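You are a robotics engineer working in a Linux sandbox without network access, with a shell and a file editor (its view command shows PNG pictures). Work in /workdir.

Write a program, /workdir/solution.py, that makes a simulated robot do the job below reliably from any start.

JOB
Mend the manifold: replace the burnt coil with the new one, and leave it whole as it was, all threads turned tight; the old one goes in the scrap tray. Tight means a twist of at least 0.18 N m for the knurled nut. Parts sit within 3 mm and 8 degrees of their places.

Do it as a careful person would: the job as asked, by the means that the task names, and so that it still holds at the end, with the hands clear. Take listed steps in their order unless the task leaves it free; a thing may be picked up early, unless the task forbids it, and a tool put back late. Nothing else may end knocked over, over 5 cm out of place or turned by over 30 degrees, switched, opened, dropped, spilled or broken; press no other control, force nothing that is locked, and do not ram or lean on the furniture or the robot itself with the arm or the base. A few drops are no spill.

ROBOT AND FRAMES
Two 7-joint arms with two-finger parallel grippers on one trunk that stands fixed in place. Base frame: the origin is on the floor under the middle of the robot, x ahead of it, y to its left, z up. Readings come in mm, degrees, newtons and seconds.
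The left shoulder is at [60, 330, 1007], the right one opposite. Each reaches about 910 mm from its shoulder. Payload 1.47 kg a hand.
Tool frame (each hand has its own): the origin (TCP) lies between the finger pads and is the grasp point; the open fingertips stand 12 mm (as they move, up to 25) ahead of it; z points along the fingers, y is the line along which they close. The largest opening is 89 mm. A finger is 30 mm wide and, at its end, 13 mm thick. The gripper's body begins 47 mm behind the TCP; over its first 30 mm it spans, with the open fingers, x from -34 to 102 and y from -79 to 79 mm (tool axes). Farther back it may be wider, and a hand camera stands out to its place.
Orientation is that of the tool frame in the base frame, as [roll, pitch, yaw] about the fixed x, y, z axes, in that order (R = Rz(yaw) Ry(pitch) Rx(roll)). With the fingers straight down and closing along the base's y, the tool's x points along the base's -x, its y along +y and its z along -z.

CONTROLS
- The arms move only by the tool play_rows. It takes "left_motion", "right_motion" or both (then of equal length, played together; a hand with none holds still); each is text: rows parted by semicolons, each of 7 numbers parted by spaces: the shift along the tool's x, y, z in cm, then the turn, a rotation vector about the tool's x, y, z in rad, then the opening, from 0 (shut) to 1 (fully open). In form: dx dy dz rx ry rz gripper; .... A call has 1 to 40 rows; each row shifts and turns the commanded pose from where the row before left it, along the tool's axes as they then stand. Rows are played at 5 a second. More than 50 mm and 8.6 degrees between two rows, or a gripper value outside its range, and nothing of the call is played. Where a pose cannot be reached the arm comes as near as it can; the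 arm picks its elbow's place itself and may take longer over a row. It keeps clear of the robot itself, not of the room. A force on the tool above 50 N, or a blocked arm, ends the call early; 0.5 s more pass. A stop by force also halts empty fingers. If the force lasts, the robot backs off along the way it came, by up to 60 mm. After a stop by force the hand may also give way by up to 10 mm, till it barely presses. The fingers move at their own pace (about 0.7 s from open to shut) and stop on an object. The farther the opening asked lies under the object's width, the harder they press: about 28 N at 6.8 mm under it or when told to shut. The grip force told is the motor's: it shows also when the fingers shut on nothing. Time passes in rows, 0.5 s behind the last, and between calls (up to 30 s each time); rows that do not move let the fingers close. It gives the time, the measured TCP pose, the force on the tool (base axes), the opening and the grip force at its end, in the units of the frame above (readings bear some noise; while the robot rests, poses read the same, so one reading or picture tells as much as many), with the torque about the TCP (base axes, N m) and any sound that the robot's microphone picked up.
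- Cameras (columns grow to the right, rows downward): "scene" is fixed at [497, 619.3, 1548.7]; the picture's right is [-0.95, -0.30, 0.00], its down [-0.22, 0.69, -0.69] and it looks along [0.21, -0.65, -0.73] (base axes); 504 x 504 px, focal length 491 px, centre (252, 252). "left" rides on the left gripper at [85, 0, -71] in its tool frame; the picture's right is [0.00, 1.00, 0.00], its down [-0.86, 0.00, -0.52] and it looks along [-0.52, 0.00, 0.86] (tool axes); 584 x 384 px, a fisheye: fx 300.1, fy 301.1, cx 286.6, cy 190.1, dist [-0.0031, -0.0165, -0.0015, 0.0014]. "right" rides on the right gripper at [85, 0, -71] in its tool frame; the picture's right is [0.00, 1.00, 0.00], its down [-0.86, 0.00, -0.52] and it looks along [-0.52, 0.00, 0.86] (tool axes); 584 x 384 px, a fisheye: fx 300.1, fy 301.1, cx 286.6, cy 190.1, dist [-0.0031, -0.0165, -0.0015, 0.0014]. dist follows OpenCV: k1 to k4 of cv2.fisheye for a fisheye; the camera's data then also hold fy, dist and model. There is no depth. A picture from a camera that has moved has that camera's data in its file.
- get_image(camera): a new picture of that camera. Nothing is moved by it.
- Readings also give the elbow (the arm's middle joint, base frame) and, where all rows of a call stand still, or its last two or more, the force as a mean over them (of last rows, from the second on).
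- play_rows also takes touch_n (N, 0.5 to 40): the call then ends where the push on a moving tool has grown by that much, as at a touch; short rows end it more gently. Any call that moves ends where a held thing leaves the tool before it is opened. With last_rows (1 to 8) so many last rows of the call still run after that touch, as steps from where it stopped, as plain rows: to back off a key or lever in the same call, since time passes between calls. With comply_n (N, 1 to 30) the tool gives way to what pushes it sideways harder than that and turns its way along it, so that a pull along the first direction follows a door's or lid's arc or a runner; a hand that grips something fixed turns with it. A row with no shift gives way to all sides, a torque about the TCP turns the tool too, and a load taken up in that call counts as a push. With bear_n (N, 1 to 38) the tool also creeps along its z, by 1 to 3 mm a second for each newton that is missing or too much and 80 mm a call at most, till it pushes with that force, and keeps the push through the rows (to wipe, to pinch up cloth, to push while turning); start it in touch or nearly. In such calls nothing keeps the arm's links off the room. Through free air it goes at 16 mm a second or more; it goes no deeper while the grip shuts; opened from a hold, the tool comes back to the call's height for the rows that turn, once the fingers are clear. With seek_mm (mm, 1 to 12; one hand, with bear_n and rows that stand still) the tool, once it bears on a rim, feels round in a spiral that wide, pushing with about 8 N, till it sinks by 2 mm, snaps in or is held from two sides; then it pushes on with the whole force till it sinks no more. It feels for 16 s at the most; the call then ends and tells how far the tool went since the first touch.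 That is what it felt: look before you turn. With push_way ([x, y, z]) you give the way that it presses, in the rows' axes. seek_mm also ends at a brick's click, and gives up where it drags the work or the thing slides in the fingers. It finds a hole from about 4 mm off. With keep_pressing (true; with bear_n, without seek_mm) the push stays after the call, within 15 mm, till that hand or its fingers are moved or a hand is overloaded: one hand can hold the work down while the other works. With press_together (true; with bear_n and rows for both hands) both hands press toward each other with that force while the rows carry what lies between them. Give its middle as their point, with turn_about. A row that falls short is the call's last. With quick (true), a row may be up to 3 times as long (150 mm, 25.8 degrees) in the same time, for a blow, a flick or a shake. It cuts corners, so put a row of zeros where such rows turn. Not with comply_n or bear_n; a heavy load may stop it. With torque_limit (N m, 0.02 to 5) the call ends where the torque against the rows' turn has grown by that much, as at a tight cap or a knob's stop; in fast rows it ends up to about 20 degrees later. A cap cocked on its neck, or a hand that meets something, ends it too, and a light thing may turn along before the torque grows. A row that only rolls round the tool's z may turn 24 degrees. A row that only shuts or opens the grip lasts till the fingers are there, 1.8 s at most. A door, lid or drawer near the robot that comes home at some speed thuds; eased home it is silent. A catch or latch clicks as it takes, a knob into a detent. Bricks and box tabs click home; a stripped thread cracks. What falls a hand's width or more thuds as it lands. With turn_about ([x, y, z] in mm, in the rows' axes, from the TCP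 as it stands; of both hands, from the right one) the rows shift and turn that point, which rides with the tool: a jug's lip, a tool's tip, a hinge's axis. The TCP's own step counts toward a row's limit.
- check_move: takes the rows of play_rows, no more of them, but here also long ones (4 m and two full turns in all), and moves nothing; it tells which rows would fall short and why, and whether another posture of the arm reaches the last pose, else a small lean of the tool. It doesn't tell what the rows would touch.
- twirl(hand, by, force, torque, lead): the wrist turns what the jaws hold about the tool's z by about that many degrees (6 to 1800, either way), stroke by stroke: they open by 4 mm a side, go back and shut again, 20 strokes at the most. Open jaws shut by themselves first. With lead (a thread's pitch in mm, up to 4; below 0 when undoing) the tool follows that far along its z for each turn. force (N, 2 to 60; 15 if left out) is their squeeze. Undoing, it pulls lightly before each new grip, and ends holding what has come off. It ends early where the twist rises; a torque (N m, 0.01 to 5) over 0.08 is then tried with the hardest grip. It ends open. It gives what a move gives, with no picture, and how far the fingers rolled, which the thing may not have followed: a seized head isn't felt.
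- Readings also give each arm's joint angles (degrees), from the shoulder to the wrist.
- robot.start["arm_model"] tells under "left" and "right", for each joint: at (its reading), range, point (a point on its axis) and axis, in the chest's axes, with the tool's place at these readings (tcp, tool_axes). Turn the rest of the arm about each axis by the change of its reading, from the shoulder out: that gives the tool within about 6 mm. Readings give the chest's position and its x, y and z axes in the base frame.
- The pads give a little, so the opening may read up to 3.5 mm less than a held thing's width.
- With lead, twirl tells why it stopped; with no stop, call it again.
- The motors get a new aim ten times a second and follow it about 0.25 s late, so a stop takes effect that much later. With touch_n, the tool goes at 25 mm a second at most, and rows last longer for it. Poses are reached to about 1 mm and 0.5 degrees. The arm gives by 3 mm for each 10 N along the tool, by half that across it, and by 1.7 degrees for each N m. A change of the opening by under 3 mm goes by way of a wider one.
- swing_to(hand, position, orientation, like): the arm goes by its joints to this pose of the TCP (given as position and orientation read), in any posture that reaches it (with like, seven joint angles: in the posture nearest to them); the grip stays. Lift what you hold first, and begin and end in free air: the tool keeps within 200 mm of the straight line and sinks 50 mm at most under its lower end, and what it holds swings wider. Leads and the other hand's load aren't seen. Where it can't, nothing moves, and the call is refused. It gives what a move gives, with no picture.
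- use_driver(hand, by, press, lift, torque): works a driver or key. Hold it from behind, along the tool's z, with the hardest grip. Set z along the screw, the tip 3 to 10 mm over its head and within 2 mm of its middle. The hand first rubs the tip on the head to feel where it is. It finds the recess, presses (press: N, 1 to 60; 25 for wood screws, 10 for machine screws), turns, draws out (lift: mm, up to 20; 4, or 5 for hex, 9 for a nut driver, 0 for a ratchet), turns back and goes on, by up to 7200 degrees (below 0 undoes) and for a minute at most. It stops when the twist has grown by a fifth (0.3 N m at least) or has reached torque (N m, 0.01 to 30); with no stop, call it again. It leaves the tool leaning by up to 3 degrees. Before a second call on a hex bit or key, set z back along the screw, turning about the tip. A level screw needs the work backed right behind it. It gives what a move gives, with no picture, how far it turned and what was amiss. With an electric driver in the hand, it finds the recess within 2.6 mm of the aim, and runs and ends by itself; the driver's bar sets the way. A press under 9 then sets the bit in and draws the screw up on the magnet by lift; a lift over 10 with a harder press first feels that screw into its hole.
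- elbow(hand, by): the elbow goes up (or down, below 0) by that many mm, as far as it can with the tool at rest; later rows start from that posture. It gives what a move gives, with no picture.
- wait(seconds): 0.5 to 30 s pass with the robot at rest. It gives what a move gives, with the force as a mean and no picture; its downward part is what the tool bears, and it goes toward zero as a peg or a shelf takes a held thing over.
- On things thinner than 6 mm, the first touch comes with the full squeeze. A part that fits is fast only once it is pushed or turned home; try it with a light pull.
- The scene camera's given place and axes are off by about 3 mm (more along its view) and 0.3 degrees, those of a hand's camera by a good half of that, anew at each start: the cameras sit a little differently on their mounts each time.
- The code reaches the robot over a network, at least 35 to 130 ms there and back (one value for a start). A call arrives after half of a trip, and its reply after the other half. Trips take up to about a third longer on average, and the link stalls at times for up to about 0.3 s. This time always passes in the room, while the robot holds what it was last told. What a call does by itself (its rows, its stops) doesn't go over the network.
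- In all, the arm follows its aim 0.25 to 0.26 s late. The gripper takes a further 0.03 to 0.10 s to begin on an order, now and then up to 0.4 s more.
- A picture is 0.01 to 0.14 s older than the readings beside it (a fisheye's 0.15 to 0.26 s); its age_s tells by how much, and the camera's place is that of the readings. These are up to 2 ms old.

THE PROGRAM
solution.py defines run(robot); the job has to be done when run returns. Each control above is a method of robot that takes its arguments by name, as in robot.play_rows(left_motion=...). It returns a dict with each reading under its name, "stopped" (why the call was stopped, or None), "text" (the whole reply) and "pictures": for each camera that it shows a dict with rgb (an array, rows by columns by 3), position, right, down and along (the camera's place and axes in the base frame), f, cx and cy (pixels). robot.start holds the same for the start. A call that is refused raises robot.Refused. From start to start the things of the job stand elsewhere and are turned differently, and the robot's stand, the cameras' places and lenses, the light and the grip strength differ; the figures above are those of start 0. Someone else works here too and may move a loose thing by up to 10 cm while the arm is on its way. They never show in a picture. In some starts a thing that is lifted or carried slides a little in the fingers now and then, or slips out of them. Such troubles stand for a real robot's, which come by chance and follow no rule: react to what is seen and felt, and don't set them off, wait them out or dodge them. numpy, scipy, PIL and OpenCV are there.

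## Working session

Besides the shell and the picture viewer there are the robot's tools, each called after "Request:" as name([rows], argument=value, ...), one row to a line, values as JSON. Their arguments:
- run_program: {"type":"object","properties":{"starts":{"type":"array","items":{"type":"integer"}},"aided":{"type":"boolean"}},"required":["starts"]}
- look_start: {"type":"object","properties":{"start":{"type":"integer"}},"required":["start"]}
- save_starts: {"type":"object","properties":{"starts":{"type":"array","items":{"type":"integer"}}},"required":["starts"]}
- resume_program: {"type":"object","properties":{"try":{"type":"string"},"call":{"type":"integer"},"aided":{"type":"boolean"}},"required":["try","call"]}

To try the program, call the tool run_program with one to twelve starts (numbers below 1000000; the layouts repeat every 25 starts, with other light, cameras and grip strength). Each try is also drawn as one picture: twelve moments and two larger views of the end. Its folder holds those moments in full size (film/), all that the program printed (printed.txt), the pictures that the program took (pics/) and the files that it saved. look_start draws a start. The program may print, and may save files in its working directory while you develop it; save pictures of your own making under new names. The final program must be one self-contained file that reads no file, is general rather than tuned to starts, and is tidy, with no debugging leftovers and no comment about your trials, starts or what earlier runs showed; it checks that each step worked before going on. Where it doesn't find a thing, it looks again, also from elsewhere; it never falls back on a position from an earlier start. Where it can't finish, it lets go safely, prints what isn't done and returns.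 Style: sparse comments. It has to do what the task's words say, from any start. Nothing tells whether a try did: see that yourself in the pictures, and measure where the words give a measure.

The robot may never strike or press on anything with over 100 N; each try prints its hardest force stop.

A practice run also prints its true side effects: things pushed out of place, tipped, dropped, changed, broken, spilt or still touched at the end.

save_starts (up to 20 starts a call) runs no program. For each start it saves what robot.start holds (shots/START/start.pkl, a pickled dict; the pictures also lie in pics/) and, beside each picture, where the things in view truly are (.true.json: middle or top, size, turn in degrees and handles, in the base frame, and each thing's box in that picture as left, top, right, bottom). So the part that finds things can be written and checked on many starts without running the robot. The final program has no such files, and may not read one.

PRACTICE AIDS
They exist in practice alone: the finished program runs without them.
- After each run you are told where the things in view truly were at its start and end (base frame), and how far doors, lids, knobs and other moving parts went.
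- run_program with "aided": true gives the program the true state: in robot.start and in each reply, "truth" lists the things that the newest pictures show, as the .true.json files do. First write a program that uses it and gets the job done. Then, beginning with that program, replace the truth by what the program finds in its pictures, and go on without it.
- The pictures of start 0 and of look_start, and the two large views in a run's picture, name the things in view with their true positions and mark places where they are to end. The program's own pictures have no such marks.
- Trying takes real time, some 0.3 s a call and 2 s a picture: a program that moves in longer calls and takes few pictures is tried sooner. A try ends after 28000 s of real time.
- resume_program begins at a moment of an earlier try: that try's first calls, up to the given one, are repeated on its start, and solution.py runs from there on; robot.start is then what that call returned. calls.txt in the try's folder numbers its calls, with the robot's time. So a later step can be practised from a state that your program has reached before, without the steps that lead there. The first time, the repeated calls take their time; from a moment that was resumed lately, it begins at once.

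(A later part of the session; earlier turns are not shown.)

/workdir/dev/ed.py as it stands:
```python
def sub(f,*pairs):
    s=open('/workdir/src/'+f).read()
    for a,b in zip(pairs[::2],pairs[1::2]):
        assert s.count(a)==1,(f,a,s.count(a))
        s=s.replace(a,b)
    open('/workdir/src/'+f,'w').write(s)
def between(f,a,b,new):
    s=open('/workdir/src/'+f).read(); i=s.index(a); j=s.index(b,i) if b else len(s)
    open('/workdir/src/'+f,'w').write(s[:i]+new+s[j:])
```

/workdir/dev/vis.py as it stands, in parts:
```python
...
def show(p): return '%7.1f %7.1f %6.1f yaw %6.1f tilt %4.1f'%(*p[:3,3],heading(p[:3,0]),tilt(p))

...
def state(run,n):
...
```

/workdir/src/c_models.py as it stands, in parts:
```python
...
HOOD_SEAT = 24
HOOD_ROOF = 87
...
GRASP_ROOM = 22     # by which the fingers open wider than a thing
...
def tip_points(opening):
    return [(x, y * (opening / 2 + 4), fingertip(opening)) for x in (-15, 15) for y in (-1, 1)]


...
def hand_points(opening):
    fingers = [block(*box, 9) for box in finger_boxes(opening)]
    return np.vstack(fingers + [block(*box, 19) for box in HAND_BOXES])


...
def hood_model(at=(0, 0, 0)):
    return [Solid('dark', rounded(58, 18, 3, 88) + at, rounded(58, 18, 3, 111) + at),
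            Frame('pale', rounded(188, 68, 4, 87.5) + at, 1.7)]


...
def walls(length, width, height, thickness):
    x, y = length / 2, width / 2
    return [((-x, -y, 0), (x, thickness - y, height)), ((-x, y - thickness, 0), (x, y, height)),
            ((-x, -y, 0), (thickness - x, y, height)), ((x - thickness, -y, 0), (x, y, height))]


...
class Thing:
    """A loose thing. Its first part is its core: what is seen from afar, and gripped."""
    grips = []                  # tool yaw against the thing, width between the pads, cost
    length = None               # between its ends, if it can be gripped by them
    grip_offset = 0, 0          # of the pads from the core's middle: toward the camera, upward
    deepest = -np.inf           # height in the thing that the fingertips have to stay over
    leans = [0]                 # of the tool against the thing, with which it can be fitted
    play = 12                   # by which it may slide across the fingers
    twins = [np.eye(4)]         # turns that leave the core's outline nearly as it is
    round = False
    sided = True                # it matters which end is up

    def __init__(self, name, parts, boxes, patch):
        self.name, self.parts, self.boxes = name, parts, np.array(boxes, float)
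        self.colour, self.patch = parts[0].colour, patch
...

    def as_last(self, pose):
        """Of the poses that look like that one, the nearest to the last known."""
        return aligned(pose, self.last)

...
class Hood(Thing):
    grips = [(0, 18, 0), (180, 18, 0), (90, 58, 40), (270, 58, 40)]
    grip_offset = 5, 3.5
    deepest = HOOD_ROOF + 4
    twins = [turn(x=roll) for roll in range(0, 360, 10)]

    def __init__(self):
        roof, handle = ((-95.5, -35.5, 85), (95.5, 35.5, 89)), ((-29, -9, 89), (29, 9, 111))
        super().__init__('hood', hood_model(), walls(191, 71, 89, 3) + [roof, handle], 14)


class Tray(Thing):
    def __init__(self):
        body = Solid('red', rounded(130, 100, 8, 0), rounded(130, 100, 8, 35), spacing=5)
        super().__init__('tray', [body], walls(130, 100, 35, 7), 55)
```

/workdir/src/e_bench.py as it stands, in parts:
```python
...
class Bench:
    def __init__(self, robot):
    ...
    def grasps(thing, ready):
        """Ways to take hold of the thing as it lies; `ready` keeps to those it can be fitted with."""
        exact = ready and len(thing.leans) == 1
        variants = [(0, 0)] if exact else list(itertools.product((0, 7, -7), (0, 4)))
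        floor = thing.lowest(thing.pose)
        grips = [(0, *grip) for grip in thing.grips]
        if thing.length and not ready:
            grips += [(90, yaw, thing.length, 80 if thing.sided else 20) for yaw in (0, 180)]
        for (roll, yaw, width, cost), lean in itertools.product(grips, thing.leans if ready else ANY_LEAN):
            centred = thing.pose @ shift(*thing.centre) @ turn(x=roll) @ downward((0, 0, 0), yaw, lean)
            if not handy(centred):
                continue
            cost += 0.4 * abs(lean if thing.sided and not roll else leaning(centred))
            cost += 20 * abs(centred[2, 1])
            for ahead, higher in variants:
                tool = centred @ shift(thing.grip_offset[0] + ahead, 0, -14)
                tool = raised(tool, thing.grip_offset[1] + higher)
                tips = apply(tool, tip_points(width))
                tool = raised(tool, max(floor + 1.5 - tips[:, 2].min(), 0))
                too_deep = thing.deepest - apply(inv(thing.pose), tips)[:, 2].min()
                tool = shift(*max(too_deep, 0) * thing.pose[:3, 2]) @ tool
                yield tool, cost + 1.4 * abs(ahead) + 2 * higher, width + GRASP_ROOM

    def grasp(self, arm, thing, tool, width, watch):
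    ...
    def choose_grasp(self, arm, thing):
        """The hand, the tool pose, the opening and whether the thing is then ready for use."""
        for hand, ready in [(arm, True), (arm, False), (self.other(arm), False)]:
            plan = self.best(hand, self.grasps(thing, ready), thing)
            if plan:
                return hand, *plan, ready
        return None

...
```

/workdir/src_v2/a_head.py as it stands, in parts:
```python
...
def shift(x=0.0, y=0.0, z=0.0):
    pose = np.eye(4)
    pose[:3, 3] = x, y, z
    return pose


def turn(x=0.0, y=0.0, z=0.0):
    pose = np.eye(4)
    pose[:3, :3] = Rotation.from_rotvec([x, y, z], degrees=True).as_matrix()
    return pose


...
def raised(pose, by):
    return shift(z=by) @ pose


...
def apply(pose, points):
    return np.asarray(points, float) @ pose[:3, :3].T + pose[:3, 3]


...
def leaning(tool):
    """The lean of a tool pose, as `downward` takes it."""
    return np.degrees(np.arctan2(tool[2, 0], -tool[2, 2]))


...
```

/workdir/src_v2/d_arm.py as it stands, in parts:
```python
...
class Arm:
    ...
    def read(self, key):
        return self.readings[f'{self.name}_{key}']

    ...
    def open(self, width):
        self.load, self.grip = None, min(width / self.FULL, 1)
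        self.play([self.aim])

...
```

```bash
cd /workdir; grep -E "choose_grasp \(|= recognise|set_down left|= check_hold" runs/043_start339/log.txt | awk '$1>=70 && $1<=300' | sed 's/  */ /g' | cut -c1-120; cat > dev/tmp2.py <<'EOF'
exec(open('/workdir/dev/ed.py').read())
sub('e_bench.py', '''                too_deep = thing.deepest - apply(inv(thing.pose), tips)[:, 2].min()
                tool = shift(*max(too_deep, 0) * thing.pose[:3, 2]) @ tool
                yield tool, cost + 1.4 * abs(ahead) + 2 * higher, width + GRASP_ROOM
''', '''                too_deep = thing.intrusion(inv(thing.pose) @ tool, width + GRASP_ROOM)
                if too_deep < 14:
                    tool = shift(*too_deep * thing.pose[:3, 2]) @ tool
                    yield tool, cost + 1.4 * abs(ahead) + 2 * higher, width + GRASP_ROOM
''', '''                tips = apply(tool, tip_points(width))
                tool = raised(tool, max(floor + 1.5 - tips[:, 2].min(), 0))
''', '''                tool = raised(tool, max(floor + 1.5 - apply(tool, tip_points(width))[:, 2].min(), 0))
''')
sub('c_models.py', '''    deepest = -np.inf           # height in the thing that the fingertips have to stay over
''', '', '''    def as_last(self, pose):
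        """Of the poses''', '''    def intrusion(self, tool, opening):
        """How deep the hand at that pose, in the thing's frame, is in anything but the core."""
        return 0

    def as_last(self, pose):
        """Of the poses''', '''    deepest = HOOD_ROOF + 4
''', '', '''        super().__init__('hood', hood_model(), walls(191, 71, 89, 3) + [roof, handle], 14)
''', '''        super().__init__('hood', hood_model(), walls(191, 71, 89, 3) + [roof, handle], 14)

    def intrusion(self, tool, opening):
        points = apply(tool, hand_points(opening))
        over = np.all(np.abs(points[:, :2]) < (100, 40), axis=1)
        return (HOOD_ROOF + 4 - points[over, 2]).max(initial=0)
''')
EOF
python3 dev/tmp2.py; cat > dev/t4.py <<'EOF'
from vis import *
job=state('043_start339',46); h=job.hood
for pose in (raised(job.manifold,HOOD_SEAT), shift(671,499,775.3)@turn(z=-90)@turn(x=-90), shift(634,496,775.3)@turn(z=-90)@turn(x=90), shift(671,499,775.3)@turn(z=-90)@turn(x=90), shift(671,499,775.3)@turn(z=0)@turn(x=90)):
    h.pose=pose; t=time.time(); c=job.choose_grasp(job.arm,h)
    print(apply(pose,h.centre), c and (c[0].name,show(c[1]),leaning(c[1]),c[2:], apply(inv(pose),c[1][:3,3]+14*c[1][:3,2])), '%.1fs'%(time.time()-t))
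EOF
dev/py dev/t4.py
```

```text
 91 131.7 = recognise None hood 
 101 147.4 = recognise None hood 
 111 162.2 = recognise None hood 
 121 177.5 = recognise None hood 
 142 207.5 = recognise None hood 
 152 224.0 = recognise None hood 
 162 240.3 = recognise None hood 
 172 255.8 = recognise None hood 
 193 291.5 = recognise None hood 
 203 308.6 = recognise (618.1 489.7 776.0 y-90.0 t90.1) hood ERR [1.63 0.71 0.91] yaw 0.0 tilt 90.1/90
 203 308.6 = choose_grasp (left (500.9 489.5 792.7 y-0.8 t134.9) 80 False) 
 210 323.6 set_down left (651.5 599.6 792.0 y15.0 t134.9) 739.57
 214 330.8 = check_hold 0.76 hood held (-70.3 0.4 -94.1 y90.0 t44.9) ERR [2.22 0.1 0.59] yaw -0.2 tilt 89.9/90
 237 361.6 = recognise (764.5 628.3 775.5 y104.5 t90.0) hood ERR [1.75 0.48 0.51] yaw 0.5 tilt 90.0/90
 237 361.6 = choose_grasp (left (650.7 599.0 791.8 y14.6 t130.0) 80 False) 
 244 378.0 set_down left (673.6 594.0 866.7 y-60.5 t154.9) 739.57
 248 387.5 = check_hold 13.21 hood held (-54.1 1.3 -108.3 y90.5 t39.3) ERR [-5.43 7.76 -4.93] yaw 1.3 tilt 14.2/15
 271 416.1 = recognise (681.5 581.9 739.6 y-150.5 t0.0) hood ERR [0.49 0.94 0.07] yaw 0.5 tilt 0.0/0
 271 416.1 = choose_grasp (left (685.8 584.4 856.6 y29.5 t180.0) 40 True) 
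 281 437.7 = check_hold 0.92 hood held (5.5 0.8 -116.8 y0.0 t0.2) ERR [ 0.62 0.14 -0.55] yaw -0.1 tilt 0.2/0
 285 444.9 = check_hold 2.55 hood held (6.7 0.5 -116.3 y0.1 t1.2) ERR [ 0.02 0.61 -0.06] yaw 0.4 tilt 1.0/0
 287 446.6 = check_hold 0.26 hood held (6.7 0.3 -116.3 y0.1 t1.2) ERR [ 0.01 0.52 -0.08] yaw 0.4 tilt 1.0/0
 293 452.9 = choose_grasp (left (675.1 255.2 880.6 y90.1 t180.0) 40 True) 
[675.12 250.23 863.07] ('left', '  675.1   245.2  880.6 yaw  -89.9 tilt 180.0', np.float64(-7.016709298534876e-15), (40, True), array([  5.,  -0., 103.])) 0.0s
[770.5 499.  775.3] ('left', '  781.0   499.0  793.5 yaw    0.0 tilt 170.0', np.float64(9.999999999999988), (80, False), array([  0.  ,  -4.37, 112.44])) 0.0s
[534.5 496.  775.3] ('left', '  521.4   496.0  791.6 yaw   -0.0 tilt 130.0', np.float64(49.99999999999998), (80, False), array([  0.  ,   7.33, 101.85])) 0.0s
[571.5 499.  775.3] ('left', '  558.6   499.0  790.9 yaw   -0.0 tilt 125.0', np.float64(55.0), (80, False), array([ -0. ,   7.6, 100.9])) 0.0s
[671.  399.5 775.3] ('left', '  671.0   389.5  793.6 yaw   90.0 tilt 165.0', np.float64(14.999999999999986), (80, False), array([  0.  ,   4.79, 105.9 ])) 0.1s
```

```bash
cd /workdir && ls && ls dev && wc -l src/*.py && cat dev/build && cat dev/exp4.py
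```

```text
dev
pics
runs
shots
solution.py
src
src_v1
src_v2
start0
b.pkl
build
cam.py
col.py
debug.py
drops.py
e1.py
e10.py
e2.py
e3.py
e4.py
e5.py
e6.py
e7.py
e8.py
e9.py
ed.py
exp1.py
exp2.py
exp3.py
exp4.py
final_040.py
joints.py
kin.py
last
lg
lib.py
mk.sh
nutset.pkl
nutset.py
nuttest.py
nutv.py
off.py
py
sc0.png
sc1.png
sc2.png
sheet.py
snugs.py
summ.py
t1.py
t2.py
t3.py
t4.py
t5.py
t6.py
t7.py
t8.py
t9.py
tmp.py
tmp2.py
v.png
vis.py
  114 src/a_head.py
  297 src/b_vision.py
  210 src/c_models.py
  177 src/d_arm.py
  471 src/e_bench.py
  347 src/f_job.py
 1616 total
#!/bin/bash
# build [final | TRY CALL]; EXP=file appends an experiment
cd /workdir
if [ "$1" = final ]; then cat src/*.py > solution.py
else R=None; [ -n "$1" ] && R="('$1', $2)"; (cat src/*.py; echo "RESUME = $R"; cat dev/debug.py $EXP) > solution.py; fi
python3 -m py_compile solution.py && rm -rf __pycache__ && wc -l solution.py

CASES = [((650, 490), -90, -1), ((640, 500), -90, 1), ((660, 520), -60, -1), ((650, 520), -125, 1)]
def _on(job):
    arm, hood = job.arm, job.hood
    for (x, y), yaw, way in CASES:
        job.make_safe(); job.fetch(arm, hood)
        tool = shift(x, y, job.table) @ turn(z=yaw) @ inv(hood.held)
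        if abs(arm.twist(tool)) > 120: tool = shift(x, y, job.table) @ turn(z=yaw + 180) @ inv(hood.held)
        job.set_down(arm, tool, job.table)
        d = way * turn(z=yaw + 90)[:3, 0]; p = hood.pose[:3, 3] + 128 * UP
        arm.shut(); job.travel(arm, downward(p - 30 * d + 50 * UP, yaw if abs(arm.twist(downward(p, yaw))) < 120 else yaw + 180))
        arm.move(raised(arm.aim, -50)); arm.move(shift(*85 * d) @ arm.aim, 8); arm.rise(100)
        hood.lose(); job.failed = []; t0 = _S['t']
        print('CASE', x, y, yaw, way, 'call', _S['n'])
        print('  ->', _at0(job, lambda: job.insert(hood, raised(job.manifold, HOOD_SEAT))), '%.0f s' % (_S['t'] - t0))
_S['on_resume'] = _on; _S['until'] = 0
```

```bash
cd /workdir && cat src/a_head.py src/e_bench.py
```

```text
"""Replaces the burnt coil of the valve manifold and closes the manifold up again.

Lengths are in mm and angles in degrees. A pose is a 4 x 4 matrix in the base frame;
a thing's own origin lies in the middle of its underside.
"""
import contextlib
import functools
import itertools

import cv2
import numpy as np
from numpy.linalg import inv, norm
from scipy.optimize import least_squares
from scipy.spatial import ConvexHull
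from scipy.spatial.transform import Rotation

UP = np.array([0.0, 0.0, 1.0])


# Geometry

def shift(x=0.0, y=0.0, z=0.0):
    pose = np.eye(4)
    pose[:3, 3] = x, y, z
    return pose


def turn(x=0.0, y=0.0, z=0.0):
    pose = np.eye(4)
    pose[:3, :3] = Rotation.from_rotvec([x, y, z], degrees=True).as_matrix()
    return pose


def nudge(six):
    return shift(*six[:3]) @ turn(*six[3:])


def raised(pose, by):
    return shift(z=by) @ pose


def downward(position, yaw, lean=0.0):
    """Tool pose with the fingers down; a lean tips them toward the camera's side."""
    return shift(*position) @ turn(z=yaw) @ turn(y=180 + lean)


def apply(pose, points):
    return np.asarray(points, float) @ pose[:3, :3].T + pose[:3, 3]


def heading(vector):
    return np.degrees(np.arctan2(vector[1], vector[0]))


def tilt(pose):
    return np.degrees(np.arccos(np.clip(pose[2, 2], -1, 1)))


def leaning(tool):
    """The lean of a tool pose, as `downward` takes it."""
    return np.degrees(np.arctan2(tool[2, 0], -tool[2, 2]))


def levelled(pose, height):
    return shift(*pose[:2, 3], height) @ turn(z=heading(pose[:3, 0]))


def aligned(pose, like):
    """The pose, or the same turned half round, whichever faces more like the other."""
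    return pose if pose[:3, 0] @ like[:3, 0] >= 0 else pose @ turn(z=180)


def wrap(angle, period=360):
    return (angle + period / 2) % period - period / 2


def gap(a, b):
    """Distance and angle between two poses."""
    angle = Rotation.from_matrix(a[:3, :3].T @ b[:3, :3]).magnitude()
    return norm(a[:3, 3] - b[:3, 3]), np.degrees(angle)


def unit(vectors):
    return vectors / np.maximum(norm(vectors, axis=-1, keepdims=True), 1e-9)


def rounded(length, width, radius, z, per_corner=4):
    """Corners of a level rectangle with round corners, anticlockwise."""
    corners = []
    for k, (sx, sy) in enumerate([(1, 1), (-1, 1), (-1, -1), (1, -1)]):
        for a in (k + (np.arange(per_corner) + 0.5) / per_corner) * np.pi / 2:
            r = radius / np.cos(np.pi / 4 / per_corner)
            corners.append([sx * (length / 2 - radius) + r * np.cos(a),
                            sy * (width / 2 - radius) + r * np.sin(a), z])
    return np.array(corners)


def circle(diameter, z):
    return rounded(diameter, diameter, diameter / 2, z, 6)


def along(starts, ends, spacing):
    """Points spread over line segments, with the segments' directions."""
    counts = np.ceil(norm(ends - starts, axis=1) / spacing).astype(int)
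    owner = np.repeat(np.arange(len(starts)), counts)
    part = (np.arange(len(owner)) - (np.cumsum(counts) - counts)[owner] + 0.5) / counts[owner]
    span = (ends - starts)[owner]
    return starts[owner] + span * part[:, None], unit(span)


def block(low, high, spacing):
    """Points that fill a box, its faces included."""
    axes = [np.linspace(a, b, int(np.ceil((b - a) / spacing)) + 1) for a, b in zip(low, high)]
    return np.stack(np.meshgrid(*axes), -1).reshape(-1, 3)


# The bench: where things are, and how to get at them

ON_TABLE = [15, 15, 0, 0, 0, 20]
ANYWHERE = [8, 8, 8, 20, 20, 20]
ATTITUDES = [turn(z=toward) @ turn(y=tip) @ turn(z=yaw) for tip in (0, 30, 60, 90)
             for toward in range(0, 360 if tip else 1, 45) for yaw in range(0, 180, 15)]
HOVER = 70


class Bench:
    def __init__(self, robot):
        self.robot = robot
        readings = dict(robot.start)
        self.arms = [Arm(robot, name, readings) for name in ('left', 'right')]
        self.hood, self.nut, self.tray = Hood(), Nut(), Tray()
        self.old, self.new = BurntCoil('burnt coil', 'brown'), Coil('new coil', 'blue')
        self.things = [self.hood, self.nut, self.tray, self.old, self.new]
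        self.arm = self.manifold = self.stem = self.surface = self.room = None
        self.failed = []

    @property
    def table(self):
        return self.manifold[2, 3]

    def place(self, height):
        """The pose at that height on the stem that is worked on."""
        return self.manifold @ shift(self.stem * STEM_PITCH, 0, height)

    def on_stem(self, thing):
        if thing.pose is None or self.stem is None:
            return False
        local = apply(inv(self.place(0)) @ thing.pose, thing.centre)
        return norm(local[:2]) < 4 and tilt(thing.pose) < 20 and thing.pose[2, 3] < self.table + STEM_TIP

    def other(self, arm):
        return self.arms[arm is self.arms[0]]

    def scene(self):
        return View(self.robot.get_image(camera='scene')['pictures']['scene'], np.zeros(6))

    # Free space

    def footprint(self, half_length, half_width):
        local = apply(inv(self.manifold), Ground.POINTS)
        return (np.abs(local[..., 0]) < half_length) & (np.abs(local[..., 1]) < half_width)

    def map_table(self, views):
        """Marks the bare mat; whatever else lies on or behind it counts as tall."""
        seen = np.max([Ground.colour(view, 'mat', self.table)[0] for view in views], axis=0) > 0.5
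        known = (Ground.blur(seen.astype(np.float32), 4) > 0.5) | self.footprint(130, 75)
        known |= Ground.distance(Ground.spots(views, 'red', self.table + 20, 55) > 0.3) < 15
        self.surface = Ground.distance(Ground.distance(known) > 30) > 30
        low = self.surface | (~np.maximum.accumulate(self.surface, 1) & self.surface.any(1)[:, None])
        self.room = Ground.distance(~low) - Ground.distance(low)

    def clearance(self, points, ignored=None):
        """How near the points come to anything but the table."""
        height = points[:, 2] - self.table
        # The instruction card leans back, which leaves a little room at need.
        ahead = points - np.outer(height, (0.45, 0, 0))
        room, leant = sample(self.room, Ground.cells(np.array([points, ahead])))
        room = np.maximum(room + 0.3 * np.maximum(height - 100, 0), 0.15 * leant)
        least = np.where(height < 300, room, 99).min()
        solids = [(thing.pose, thing.boxes) for thing in self.things
                  if thing.pose is not None and thing.held is None and thing is not ignored]
        for pose, boxes in solids + [(self.manifold, manifold_boxes([self.stem]))]:
            local = apply(inv(pose), points)
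            local = local[np.all((local > boxes.min((0, 1)) - 30) & (local < boxes.max((0, 1)) + 30), 1)]
            out = np.maximum(boxes[:, :1] - local, local - boxes[:, 1:])
            least = (norm(np.maximum(out, 0), axis=-1) + np.minimum(out.max(-1), 0)).min(initial=least)
        return least

    def lifted(self, arm, pose):
        """That pose, raised until the hand and its load are well clear, or as far as it helps."""
        points, wanted = hand_points(round(arm.opening)), 18
        if arm.load:
            points, wanted = np.vstack([points, apply(arm.load.held, arm.load.points)]), 26
        tried = []
        for height in np.arange(pose[2, 3], max(self.table + 330, pose[2, 3] + 1), 6):
            higher = arm.capped(raised(pose, height - pose[2, 3]), pose[2, 3])
            placed = apply(higher, points)
            tried.append((min(self.clearance(placed), placed[:, 2].min() - self.table), higher))
            if tried[-1][0] > wanted or higher[2, 3] < height - 1:
                break
        most = max(room for room, _ in tried)
        return tried[-1][1] if most < 0 else next(pose for room, pose in tried if room > most - 1)

    def travel(self, arm, goal):
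        """Goes to the goal over whatever is between, no higher than it takes."""
        if goal is not arm.home:
            self.go_home(self.other(arm))
        if self.room is None:
            return arm.move(goal)
        line = [arm.aim, *map(arm.drawn_in, arm.way(arm.aim, goal, 24)[:-1]), goal]
        heights = np.array([self.lifted(arm, pose)[2, 3] for pose in line])
        heights = np.minimum(np.maximum.accumulate(heights), np.maximum.accumulate(heights[::-1])[::-1])
        apart = np.maximum(np.abs(np.subtract.outer(*[np.arange(len(line))] * 2)) - 1, 0)
        way = [arm.capped(raised(pose, height - pose[2, 3]), pose[2, 3])
               for pose, height in zip(line, (heights - 22 * apart).max(1))]
        poses = arm.way(arm.aim, way[0], 25)
        for pose in way[1:]:
            poses += arm.way(poses[-1], pose, 40)
        if gap(way[-1], goal)[0] > 1:
            poses += [way[-1]] + arm.way(way[-1], goal, 25)
        arm.follow(poses)

    def go_home(self, arm):
        if gap(arm.aim, arm.home)[0] > 30:
            self.travel(arm, arm.home)

    # Finding things

    def views_round(self, arm, point, height):
        """Pictures from over the point, with the hand turned three ways."""
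        views, middle = [], heading(self.manifold[:3, 1])
        poses = [arm.drawn_in(downward((*point[:2], self.table + height), middle + by))
                 for by in range(0, 360, 90)]
        poses = sorted((pose for pose in poses if abs(arm.twist(pose)) < 135), key=arm.twist)
        for pose in poses[::-1] if arm.wrist > 0 else poses:
            self.travel(arm, pose if self.room is None else self.lifted(arm, pose))
            views.append(arm.look())
        return views

    def in_view(self, pose, view):
        """Whether the line of sight to that place on the table passes the manifold by."""
        line = apply(inv(self.manifold), np.linspace(raised(pose, 12)[:3, 3], view.given[:3, 3], 200))
        return not any(np.all((line > low) & (line < high), 1).any() for low, high in manifold_boxes())

    def find(self, thing, views, around=None):
        """Looks for a thing that stands upright on the table; returns its pose, if any."""
        height, radius = self.table + thing.centre[2] + 2, thing.patch
        score = Ground.spots(views, thing.colour, height, radius)
        score *= (Ground.distance(self.surface) < 10) & ~self.footprint(100, 45)
        if around is not None:
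            score *= norm(Ground.POINTS[..., :2] - around[:2, 3], axis=-1) < 170
        for _ in range(6):
            point, strength = Ground.peak(score)
            if strength < 0.12:
                break
            distance = norm(Ground.POINTS - point, axis=-1)
            score *= distance > 1.5 * radius
            patch = Ground.POINTS[distance < 3 * radius] + height * UP
            inner = distance[distance < 3 * radius] < 1.8 * radius
            colours = [view.shows(thing.colour, patch[None])[0][0] for view in views]
            view, seen = max(zip(views, colours), key=lambda item: (
                (item[1][inner].mean() - item[1][~inner].mean()) * item[0].magnification(patch[0])))
            point = np.average(patch, 0, seen * inner + 1e-6)
            guesses = [shift(*point[:2], self.table) @ turn(z=yaw) for yaw in range(0, 180, 10)]
            pose, share = best_fit(thing.parts, guesses, [view], thing.spread(ON_TABLE))
            if share * thing.parts[0].stands_out(pose, view) > 0.35 and self.in_view(pose, view):
                return pose if around is None else aligned(pose, around)
        return None

    def sight(self, arm, thing):
        """Looks from where the hand is; tells how far the thing has moved or turned."""
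        view, before = arm.look(), thing.pose
        spread = thing.spread(ON_TABLE)
        spread[2] = 0 if arm is self.arm else 2     # the other hand's camera is not calibrated
        pose, share = fit(thing.parts, before, [view], spread)
        if share > 0.55 or share * thing.parts[0].stands_out(pose, view) > 0.35:
            pose = raised(pose, before[2, 3] - pose[2, 3])
        else:
            pose = self.find(thing, [view], before) if tilt(before) < 1 else None
        if pose is None:
            thing.lose()
            return np.inf
        thing.pose = pose
        return max(gap(before, pose))

    def hide_decoys(self, views):
        """Takes what may be mistaken for a lost thing out of the pictures."""
        decoys = [('shiny', self.manifold, PORT_BOX)]
        for stem in {-1, 0, 1} - {self.stem}:
            decoys += [('blue', self.manifold, coil_box(stem * STEM_PITCH, SEAT)),
                       ('shiny', self.manifold, nut_box(stem * STEM_PITCH, SEAT + COIL_HEIGHT))]
        if self.old.pose is not None and not self.on_stem(self.old):
            decoys.append(('dark', self.old.pose, coil_box()))
        for view, (colour, pose, (low, high)) in itertools.product(views, decoys):
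            view.hide(colour, apply(pose, block(np.subtract(low, 4), np.add(high, 4), 15)))
        return views

    def sightings(self, thing, views):
        """Points in space where the pictures agree on a patch of the thing's colour, the best first."""
        heights = self.table + np.arange(6, STEM_TIP + 15 + thing.centre[2], 12)
        each = np.array([[Ground.spots([view], thing.colour, height, thing.patch) for height in heights]
                         for view in views])
        seen = np.array([[Ground.colour(view, thing.colour, height)[1] for height in heights]
                         for view in views])
        third, second = np.sort(each, axis=0)[-3:-1]
        away = np.minimum(*[norm(Ground.POINTS[..., :2] - arm.shoulder[:2], axis=-1) for arm in self.arms])
        scores = (second + 0.5 * third) * (Ground.distance(self.surface) < 20) * (away < 880)
        scores *= (scores > 0.12) * 0.5 ** np.sum((seen > 0.5) & (each < 0.04), axis=0)
        for _ in range(4):
            level, row, column = np.unravel_index(np.argmax(scores), scores.shape)
            if scores[level, row, column] <= 0:
                return
            point = Ground.POINTS[row, column]
            scores *= norm(Ground.POINTS - point, axis=-1) > 2.5 * thing.patch
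            yield point + heights[level] * UP

    def recognise(self, thing, views, point):
        """Fits the thing near that point, however it lies; returns its pose, if it is there."""
        for reach in (3 * thing.patch, 2 * thing.patch):
            grid = block(point - reach, point + reach, reach / 12)
            inside = np.prod([view.shows(thing.colour, grid[None])[0][0] + 0.05 for view in views], 0)
            point = np.average(grid, 0, inside ** 2)
        offset = shift(*-thing.centre)
        guesses = [shift(*point) @ attitude @ offset for attitude in ATTITUDES]
        pose, _ = best_fit(thing.parts[:1], guesses, views, ANYWHERE, shift(*point), 6)
        core = pose @ inv(offset)
        guesses = [core @ twin @ offset for twin in thing.twins]
        pose, share = best_fit(thing.parts, guesses, views, ANYWHERE, core, 12)
        if tilt(pose) < 6:
            floor = self.table if pose[2, 3] < self.table + 2.5 else pose[2, 3]
            pose, share = fit(thing.parts, levelled(pose, floor), views, thing.spread(ON_TABLE), (4, 3, 2))
        distinct = np.mean([thing.parts[0].stands_out(pose, view) for view in views])
        return pose if share * distinct > 0.2 and thing.lowest(pose) > self.table - 8 else None

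    def locate(self, thing):
        """Looks for a thing that has gone, from one place after another; tells whether it had to."""
        if thing.pose is not None:
            return False
        aside = 70 * min(thing.missed, 1) * turn(z=137 * thing.missed)[:3, 0]
        places = [self.manifold @ shift(x) for x in (0, -330, 330)]
        for around in places if thing.last is None else [thing.last] + places:
            far = self.views_round(self.watcher(around[:3, 3]), around[:3, 3] + aside, 250)
            for point in self.sightings(thing, self.hide_decoys(far + [self.scene()])):
                height = max(point[2] - self.table + 90, 2 * thing.radius + 40)
                near = self.views_round(self.watcher(point), point + aside / 3, height)
                pose = self.recognise(thing, self.hide_decoys(near), point)
                if pose is not None:
                    thing.pose = pose if thing.last is None else thing.as_last(pose)
                    return True
                self.dislodge(thing, point)
        thing.missed += 1
        raise Trouble(f'the {thing.name} is nowhere to be seen')

    def watcher(self, point):
        """The arm whose camera gets over that point, opened out of the view."""
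        arm = min(self.arms, key=lambda arm: max(norm((point - arm.shoulder)[:2]), 700) - (arm is self.arm))
        arm.open(arm.FULL)
        return arm

    def fit_load(self, arm, guess):
        """Fits the held thing in a new picture; its pose is in the tool frame."""
        thing, view = arm.load, arm.look()
        pad = arm.pose @ shift(z=14)
        guess, spread = arm.pose @ guess, thing.spread([thing.play, 0.7, 8, 0.7, 8, 1.5])
        pose, share = fit(thing.parts, guess, [view], spread, (4, 3, 2), pivot=pad)
        if share < 0.7:
            slides = [pad @ shift(x, 0, z) @ turn(y=pitch) @ inv(pad) @ guess
                      for x in range(-thing.play, thing.play + 1, 4)
                      for z in range(-12, 13, 4) for pitch in range(-20, 21, 10)]
            slid, slid_share = best_fit(thing.parts, slides, [view], spread, pad)
            if slid_share > share + 0.05:
                pose, share = slid, slid_share
        return inv(arm.pose) @ (pose if share > 0.3 else guess)

    def check_hold(self, arm):
        """Sees where the load sits in the fingers now; tells how far it has slid."""
        thing = arm.load
        before, thing.held = thing.held, self.fit_load(arm, thing.held @ inv(thing.bias)) @ thing.bias
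        return norm(apply(thing.held, thing.points) - apply(before, thing.points), axis=1).max()

    # Picking up and putting down

    def best(self, arm, options, thing):
        """Of (tool pose, cost, opening) options, the cheapest one in reach and with room for the hand."""
        rated = []
        for tool, cost, opening in options:
            if arm.reaches(tool):
                cost += 0.02 * (abs(arm.twist(tool) - arm.wrist) + abs(arm.twist(tool)))
                cost += max(4 - arm.spare(raised(tool, HOVER)), 0)
                cost += 25 * sum(max(gap(tool, other)) < 12 for other in self.failed)
                rated.append((cost, tool, opening))
        least, choice = np.inf, None
        for cost, tool, opening in sorted(rated, key=lambda item: item[0]):
            if cost > least:
                break
            points = apply(tool, hand_points(round(opening)))
            room = min(self.clearance(points, thing), 18)
            if room > 2 and points[:, 2].min() > self.table - 1:
                cost += 9 * (np.sqrt(18) - np.sqrt(room))
                if cost < least:
                    least, choice = cost, (tool, opening)
        return choice

    @staticmethod
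    def grasps(thing, ready):
        """Ways to take hold of the thing as it lies; `ready` keeps to those it can be fitted with."""
        exact = ready and len(thing.leans) == 1
        variants = [(0, 0)] if exact else list(itertools.product((0, 7, -7), (0, 4)))
        floor = thing.lowest(thing.pose)
        grips = [(0, *grip) for grip in thing.grips]
        if thing.length and not ready:
            grips += [(90, yaw, thing.length, 80 if thing.sided else 20) for yaw in (0, 180)]
        for (roll, yaw, width, cost), lean in itertools.product(grips, thing.leans if ready else ANY_LEAN):
            centred = thing.pose @ shift(*thing.centre) @ turn(x=roll) @ downward((0, 0, 0), yaw, lean)
            if not handy(centred):
                continue
            cost += 0.4 * abs(lean if thing.sided and not roll else leaning(centred))
            cost += 20 * abs(centred[2, 1])
            for ahead, higher in variants:
                tool = centred @ shift(thing.grip_offset[0] + ahead, 0, -14)
                tool = raised(tool, thing.grip_offset[1] + higher)
                tool = raised(tool, max(floor + 1.5 - apply(tool, tip_points(width))[:, 2].min(), 0))
                too_deep = thing.intrusion(inv(thing.pose) @ tool, width + GRASP_ROOM)
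                if too_deep < 14:
                    tool = shift(*too_deep * thing.pose[:3, 2]) @ tool
                    yield tool, cost + 1.4 * abs(ahead) + 2 * higher, width + GRASP_ROOM

    def grasp(self, arm, thing, tool, width, watch):
        """Comes down on the thing from above, takes hold and lifts it free."""
        axis = (inv(thing.pose) @ tool)[:3, 1]
        watch = watch and all(gap(tool, other)[0] > 15 for other in self.failed)
        arm.move(raised(tool, 32))
        blocked = arm.probe(-32) and arm.pose[2, 3] > tool[2, 3] + 2.5
        if blocked or (watch and self.sight(arm, thing) > 5) or abs(arm.shut() - width) > 4:
            self.failed.append(tool)
            thing.lose()
            raise Trouble(f'the fingers missed the {thing.name}')
        # The pads square the thing and draw it to their middle.
        held = inv(arm.pose) @ thing.pose
        core, squaring = apply(held, thing.centre), np.cross(held[:3, :3] @ axis, (0, 1, 0))
        arm.hold(thing, shift(*core * [1, 0, 1]) @ turn(*np.degrees(squaring)) @ shift(*-core) @ held)
        thing.bias = inv(self.fit_load(arm, thing.held)) @ thing.held
        if self.clearance(apply(thing.pose, thing.points)) < 10:
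            arm.rise(max(self.table + STEM_TIP + 10 - thing.lowest(thing.pose), 15), 11)
            self.check_hold(arm)

    def choose_grasp(self, arm, thing):
        """The hand, the tool pose, the opening and whether the thing is then ready for use."""
        for hand, ready in [(arm, True), (arm, False), (self.other(arm), False)]:
            plan = self.best(hand, self.grasps(thing, ready), thing)
            if plan:
                return hand, *plan, ready
        return None

    def dislodge(self, thing, point):
        """If a small thing is in a gap between two valves, runs one finger through it to the back."""
        arm, (x, y, _) = self.arm, apply(inv(self.manifold), point)
        if thing.radius > 30 or abs(y) > 22 or abs(abs(x) - STEM_PITCH / 2) > 16:
            return False
        arm.open(70)
        tips = np.sign(x) * (STEM_PITCH / 2 + 8 + arm.opening / 2), -48, SEAT - 4
        self.travel(arm, raised(self.manifold @ downward(tips, -90, 15) @ shift(z=-fingertip(70)), 55))
        arm.probe(-55)
        arm.play(arm.way(arm.aim, shift(*68 * self.manifold[:3, 1]) @ arm.aim, 3), touch_n=10)
        arm.rise(80)
        return True

    def drag(self, arm, thing):
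        """Draws a thing that the fingers cannot get round into the open, by pressing on its top."""
        points, yaws = apply(thing.pose, thing.points), range(0, 360, 15)
        top = np.r_[apply(thing.pose, thing.centre)[:2], points[:, 2].max()]
        options = [(downward(top, yaw, lean) @ shift(11, aside, -fingertip(0)), lean + abs(aside), 0)
                   for yaw in yaws for lean in (0, 15, 30) for aside in (-5, 0, 5)]
        plan = self.best(arm, options, thing)
        if plan is None:
            raise Trouble(f'the {thing.name} cannot be got at')
        way = max((turn(z=yaw)[:3, 0] for yaw in yaws), key=lambda way: sum(
            min(self.clearance(points + far * way + 4 * UP, thing), 25) for far in (5, 10, 20, 40)))
        arm.shut()
        self.travel(arm, raised(plan[0], 40))
        if arm.probe(-55):
            arm.play(arm.way(arm.aim, shift(*40 * way) @ arm.aim, 4), bear_n=4)
        arm.rise(100)

    def fetch(self, arm, thing):
        """Takes a thing in that hand; one that lies awkwardly is first set down better."""
        for _ in range(10):
            watch = not self.locate(thing) and not self.on_stem(thing)
            choice = self.choose_grasp(arm, thing)
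            if choice is None:
                try:
                    if not self.dislodge(thing, apply(thing.pose, thing.centre)):
                        self.drag(self.watcher(thing.pose[:3, 3]), thing)
                finally:
                    thing.lose()
                break
            hand, tool, opening, ready = choice
            grip = inv(thing.pose) @ tool
            hand.open(opening)
            self.travel(hand, hand.capped(raised(tool, HOVER), tool[2, 3]))
            if watch and self.sight(hand, thing) > 5:
                continue
            self.grasp(hand, thing, thing.pose @ grip, opening - GRASP_ROOM, watch)
            if ready:
                return
            self.park(hand, arm)
        raise Trouble(f'the {thing.name} could not be taken up')

    @staticmethod
    def lowered(arm, tool, floor):
        """That tool pose, raised or sunk until the load or the fingers rest on the floor."""
        tips = apply(tool, tip_points(arm.opening))[:, 2].min()
        return raised(tool, floor - min(arm.load.lowest(tool @ arm.load.held), tips))

    def placings(self, arm, point, any_face=False):
        """Ways to put the load there; one that is not upright is turned toward it by whole faces."""
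        thing = arm.load
        over = shift(*-thing.centre) @ inv(thing.held)
        if abs(over[2, 1]) > 0.7:
            over, any_face = turn(x=90) @ over, True
        over = turn(z=90 - heading(over[:3, 1])) @ over
        outward = heading(point - arm.shoulder)
        for pitch in ANY_LEAN:
            short = abs(wrap(pitch, 90))
            resting = turn(y=pitch - wrap(pitch, 90)) @ over @ thing.held
            width, _, height = np.ptp(apply(resting, thing.points), axis=0)
            if short > 0.6 * heading((height, width)) or not handy(turn(y=pitch) @ over):
                continue
            faces = 0 if any_face else round(abs(pitch) / 90)
            for by in range(-180, 180, 15):
                yaw = heading(arm.aim[:3, 1]) - 90 + by
                tool = self.lowered(arm, shift(*point) @ turn(z=yaw) @ turn(y=pitch) @ over, point[2])
                top_out = np.sin(np.radians(pitch)) * np.cos(np.radians(yaw - outward))
                cost = 0.08 * abs(by) + 1.5 * short + 0.1 * abs(leaning(tool))
                yield tool, cost + (120 * faces + 30 * top_out if faces else 0), arm.opening + 16

    def release(self, arm, floor=None, rise=HOVER):
        """Lets go; a thing that may topple has to be looked for again."""
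        thing = arm.load
        pose = arm.pose @ thing.held
        if tilt(pose) < 12 and floor is not None:
            thing.pose, thing.held = levelled(pose, floor), None
        else:
            thing.lose(pose)
        arm.open(arm.opening + 16)
        arm.rise(rise)

    def set_down(self, arm, tool, floor):
        """Lowers the load from over that tool pose; lets go only if it stands on that floor."""
        self.travel(arm, raised(tool, 32))
        touched = arm.probe(-50)
        self.check_hold(arm)
        stands = touched and abs(self.lowered(arm, arm.pose, floor)[2, 3] - arm.pose[2, 3]) < 8
        if stands:
            self.release(arm, floor)
        return stands

    def free_places(self, arm, taker):
        """Places on the mat for the load, the best first."""
        thing, busy = arm.load, self.footprint(125, 70)
        for other in self.things:
            if other is not thing and other.pose is not None:
                busy |= norm(Ground.POINTS[..., :2] - other.pose[:2, 3], axis=-1) < other.radius
        edge, others = Ground.distance(~self.surface) - thing.radius, Ground.distance(busy) - thing.radius
        wanted = 130 if thing is self.hood else 55
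        score = np.minimum(np.minimum(self.room - thing.radius, others), wanted)
        score = np.where((edge > 10) & (others > 20), score, -np.inf)
        score += 1.5 * np.minimum(edge, 40) + 0.3 * np.minimum(edge, 180)
        score -= 0.15 * norm(Ground.POINTS[..., :2] - arm.aim[:2, 3], axis=-1)
        for hand in (arm, taker):
            score[norm(Ground.POINTS[..., :2] - hand.shoulder[:2], axis=-1) > 670] = -np.inf
        while np.isfinite(score.max()):
            point, _ = Ground.peak(score)
            score[norm(Ground.POINTS - point, axis=-1) < 60] = -np.inf
            yield point + self.table * UP

    def park(self, arm, taker=None):
        """Puts the load on a free part of the mat, where the taker's hand can get it back."""
        thing = arm.load
        places = self.free_places(arm, taker or arm)
        plans = (self.best(arm, self.placings(arm, point), thing) for point in places)
        for tool, _ in itertools.islice(filter(None, plans), 2):
            if self.set_down(arm, tool, self.table):
                return
        raise Trouble(f'the {thing.name} could not be set down')
```

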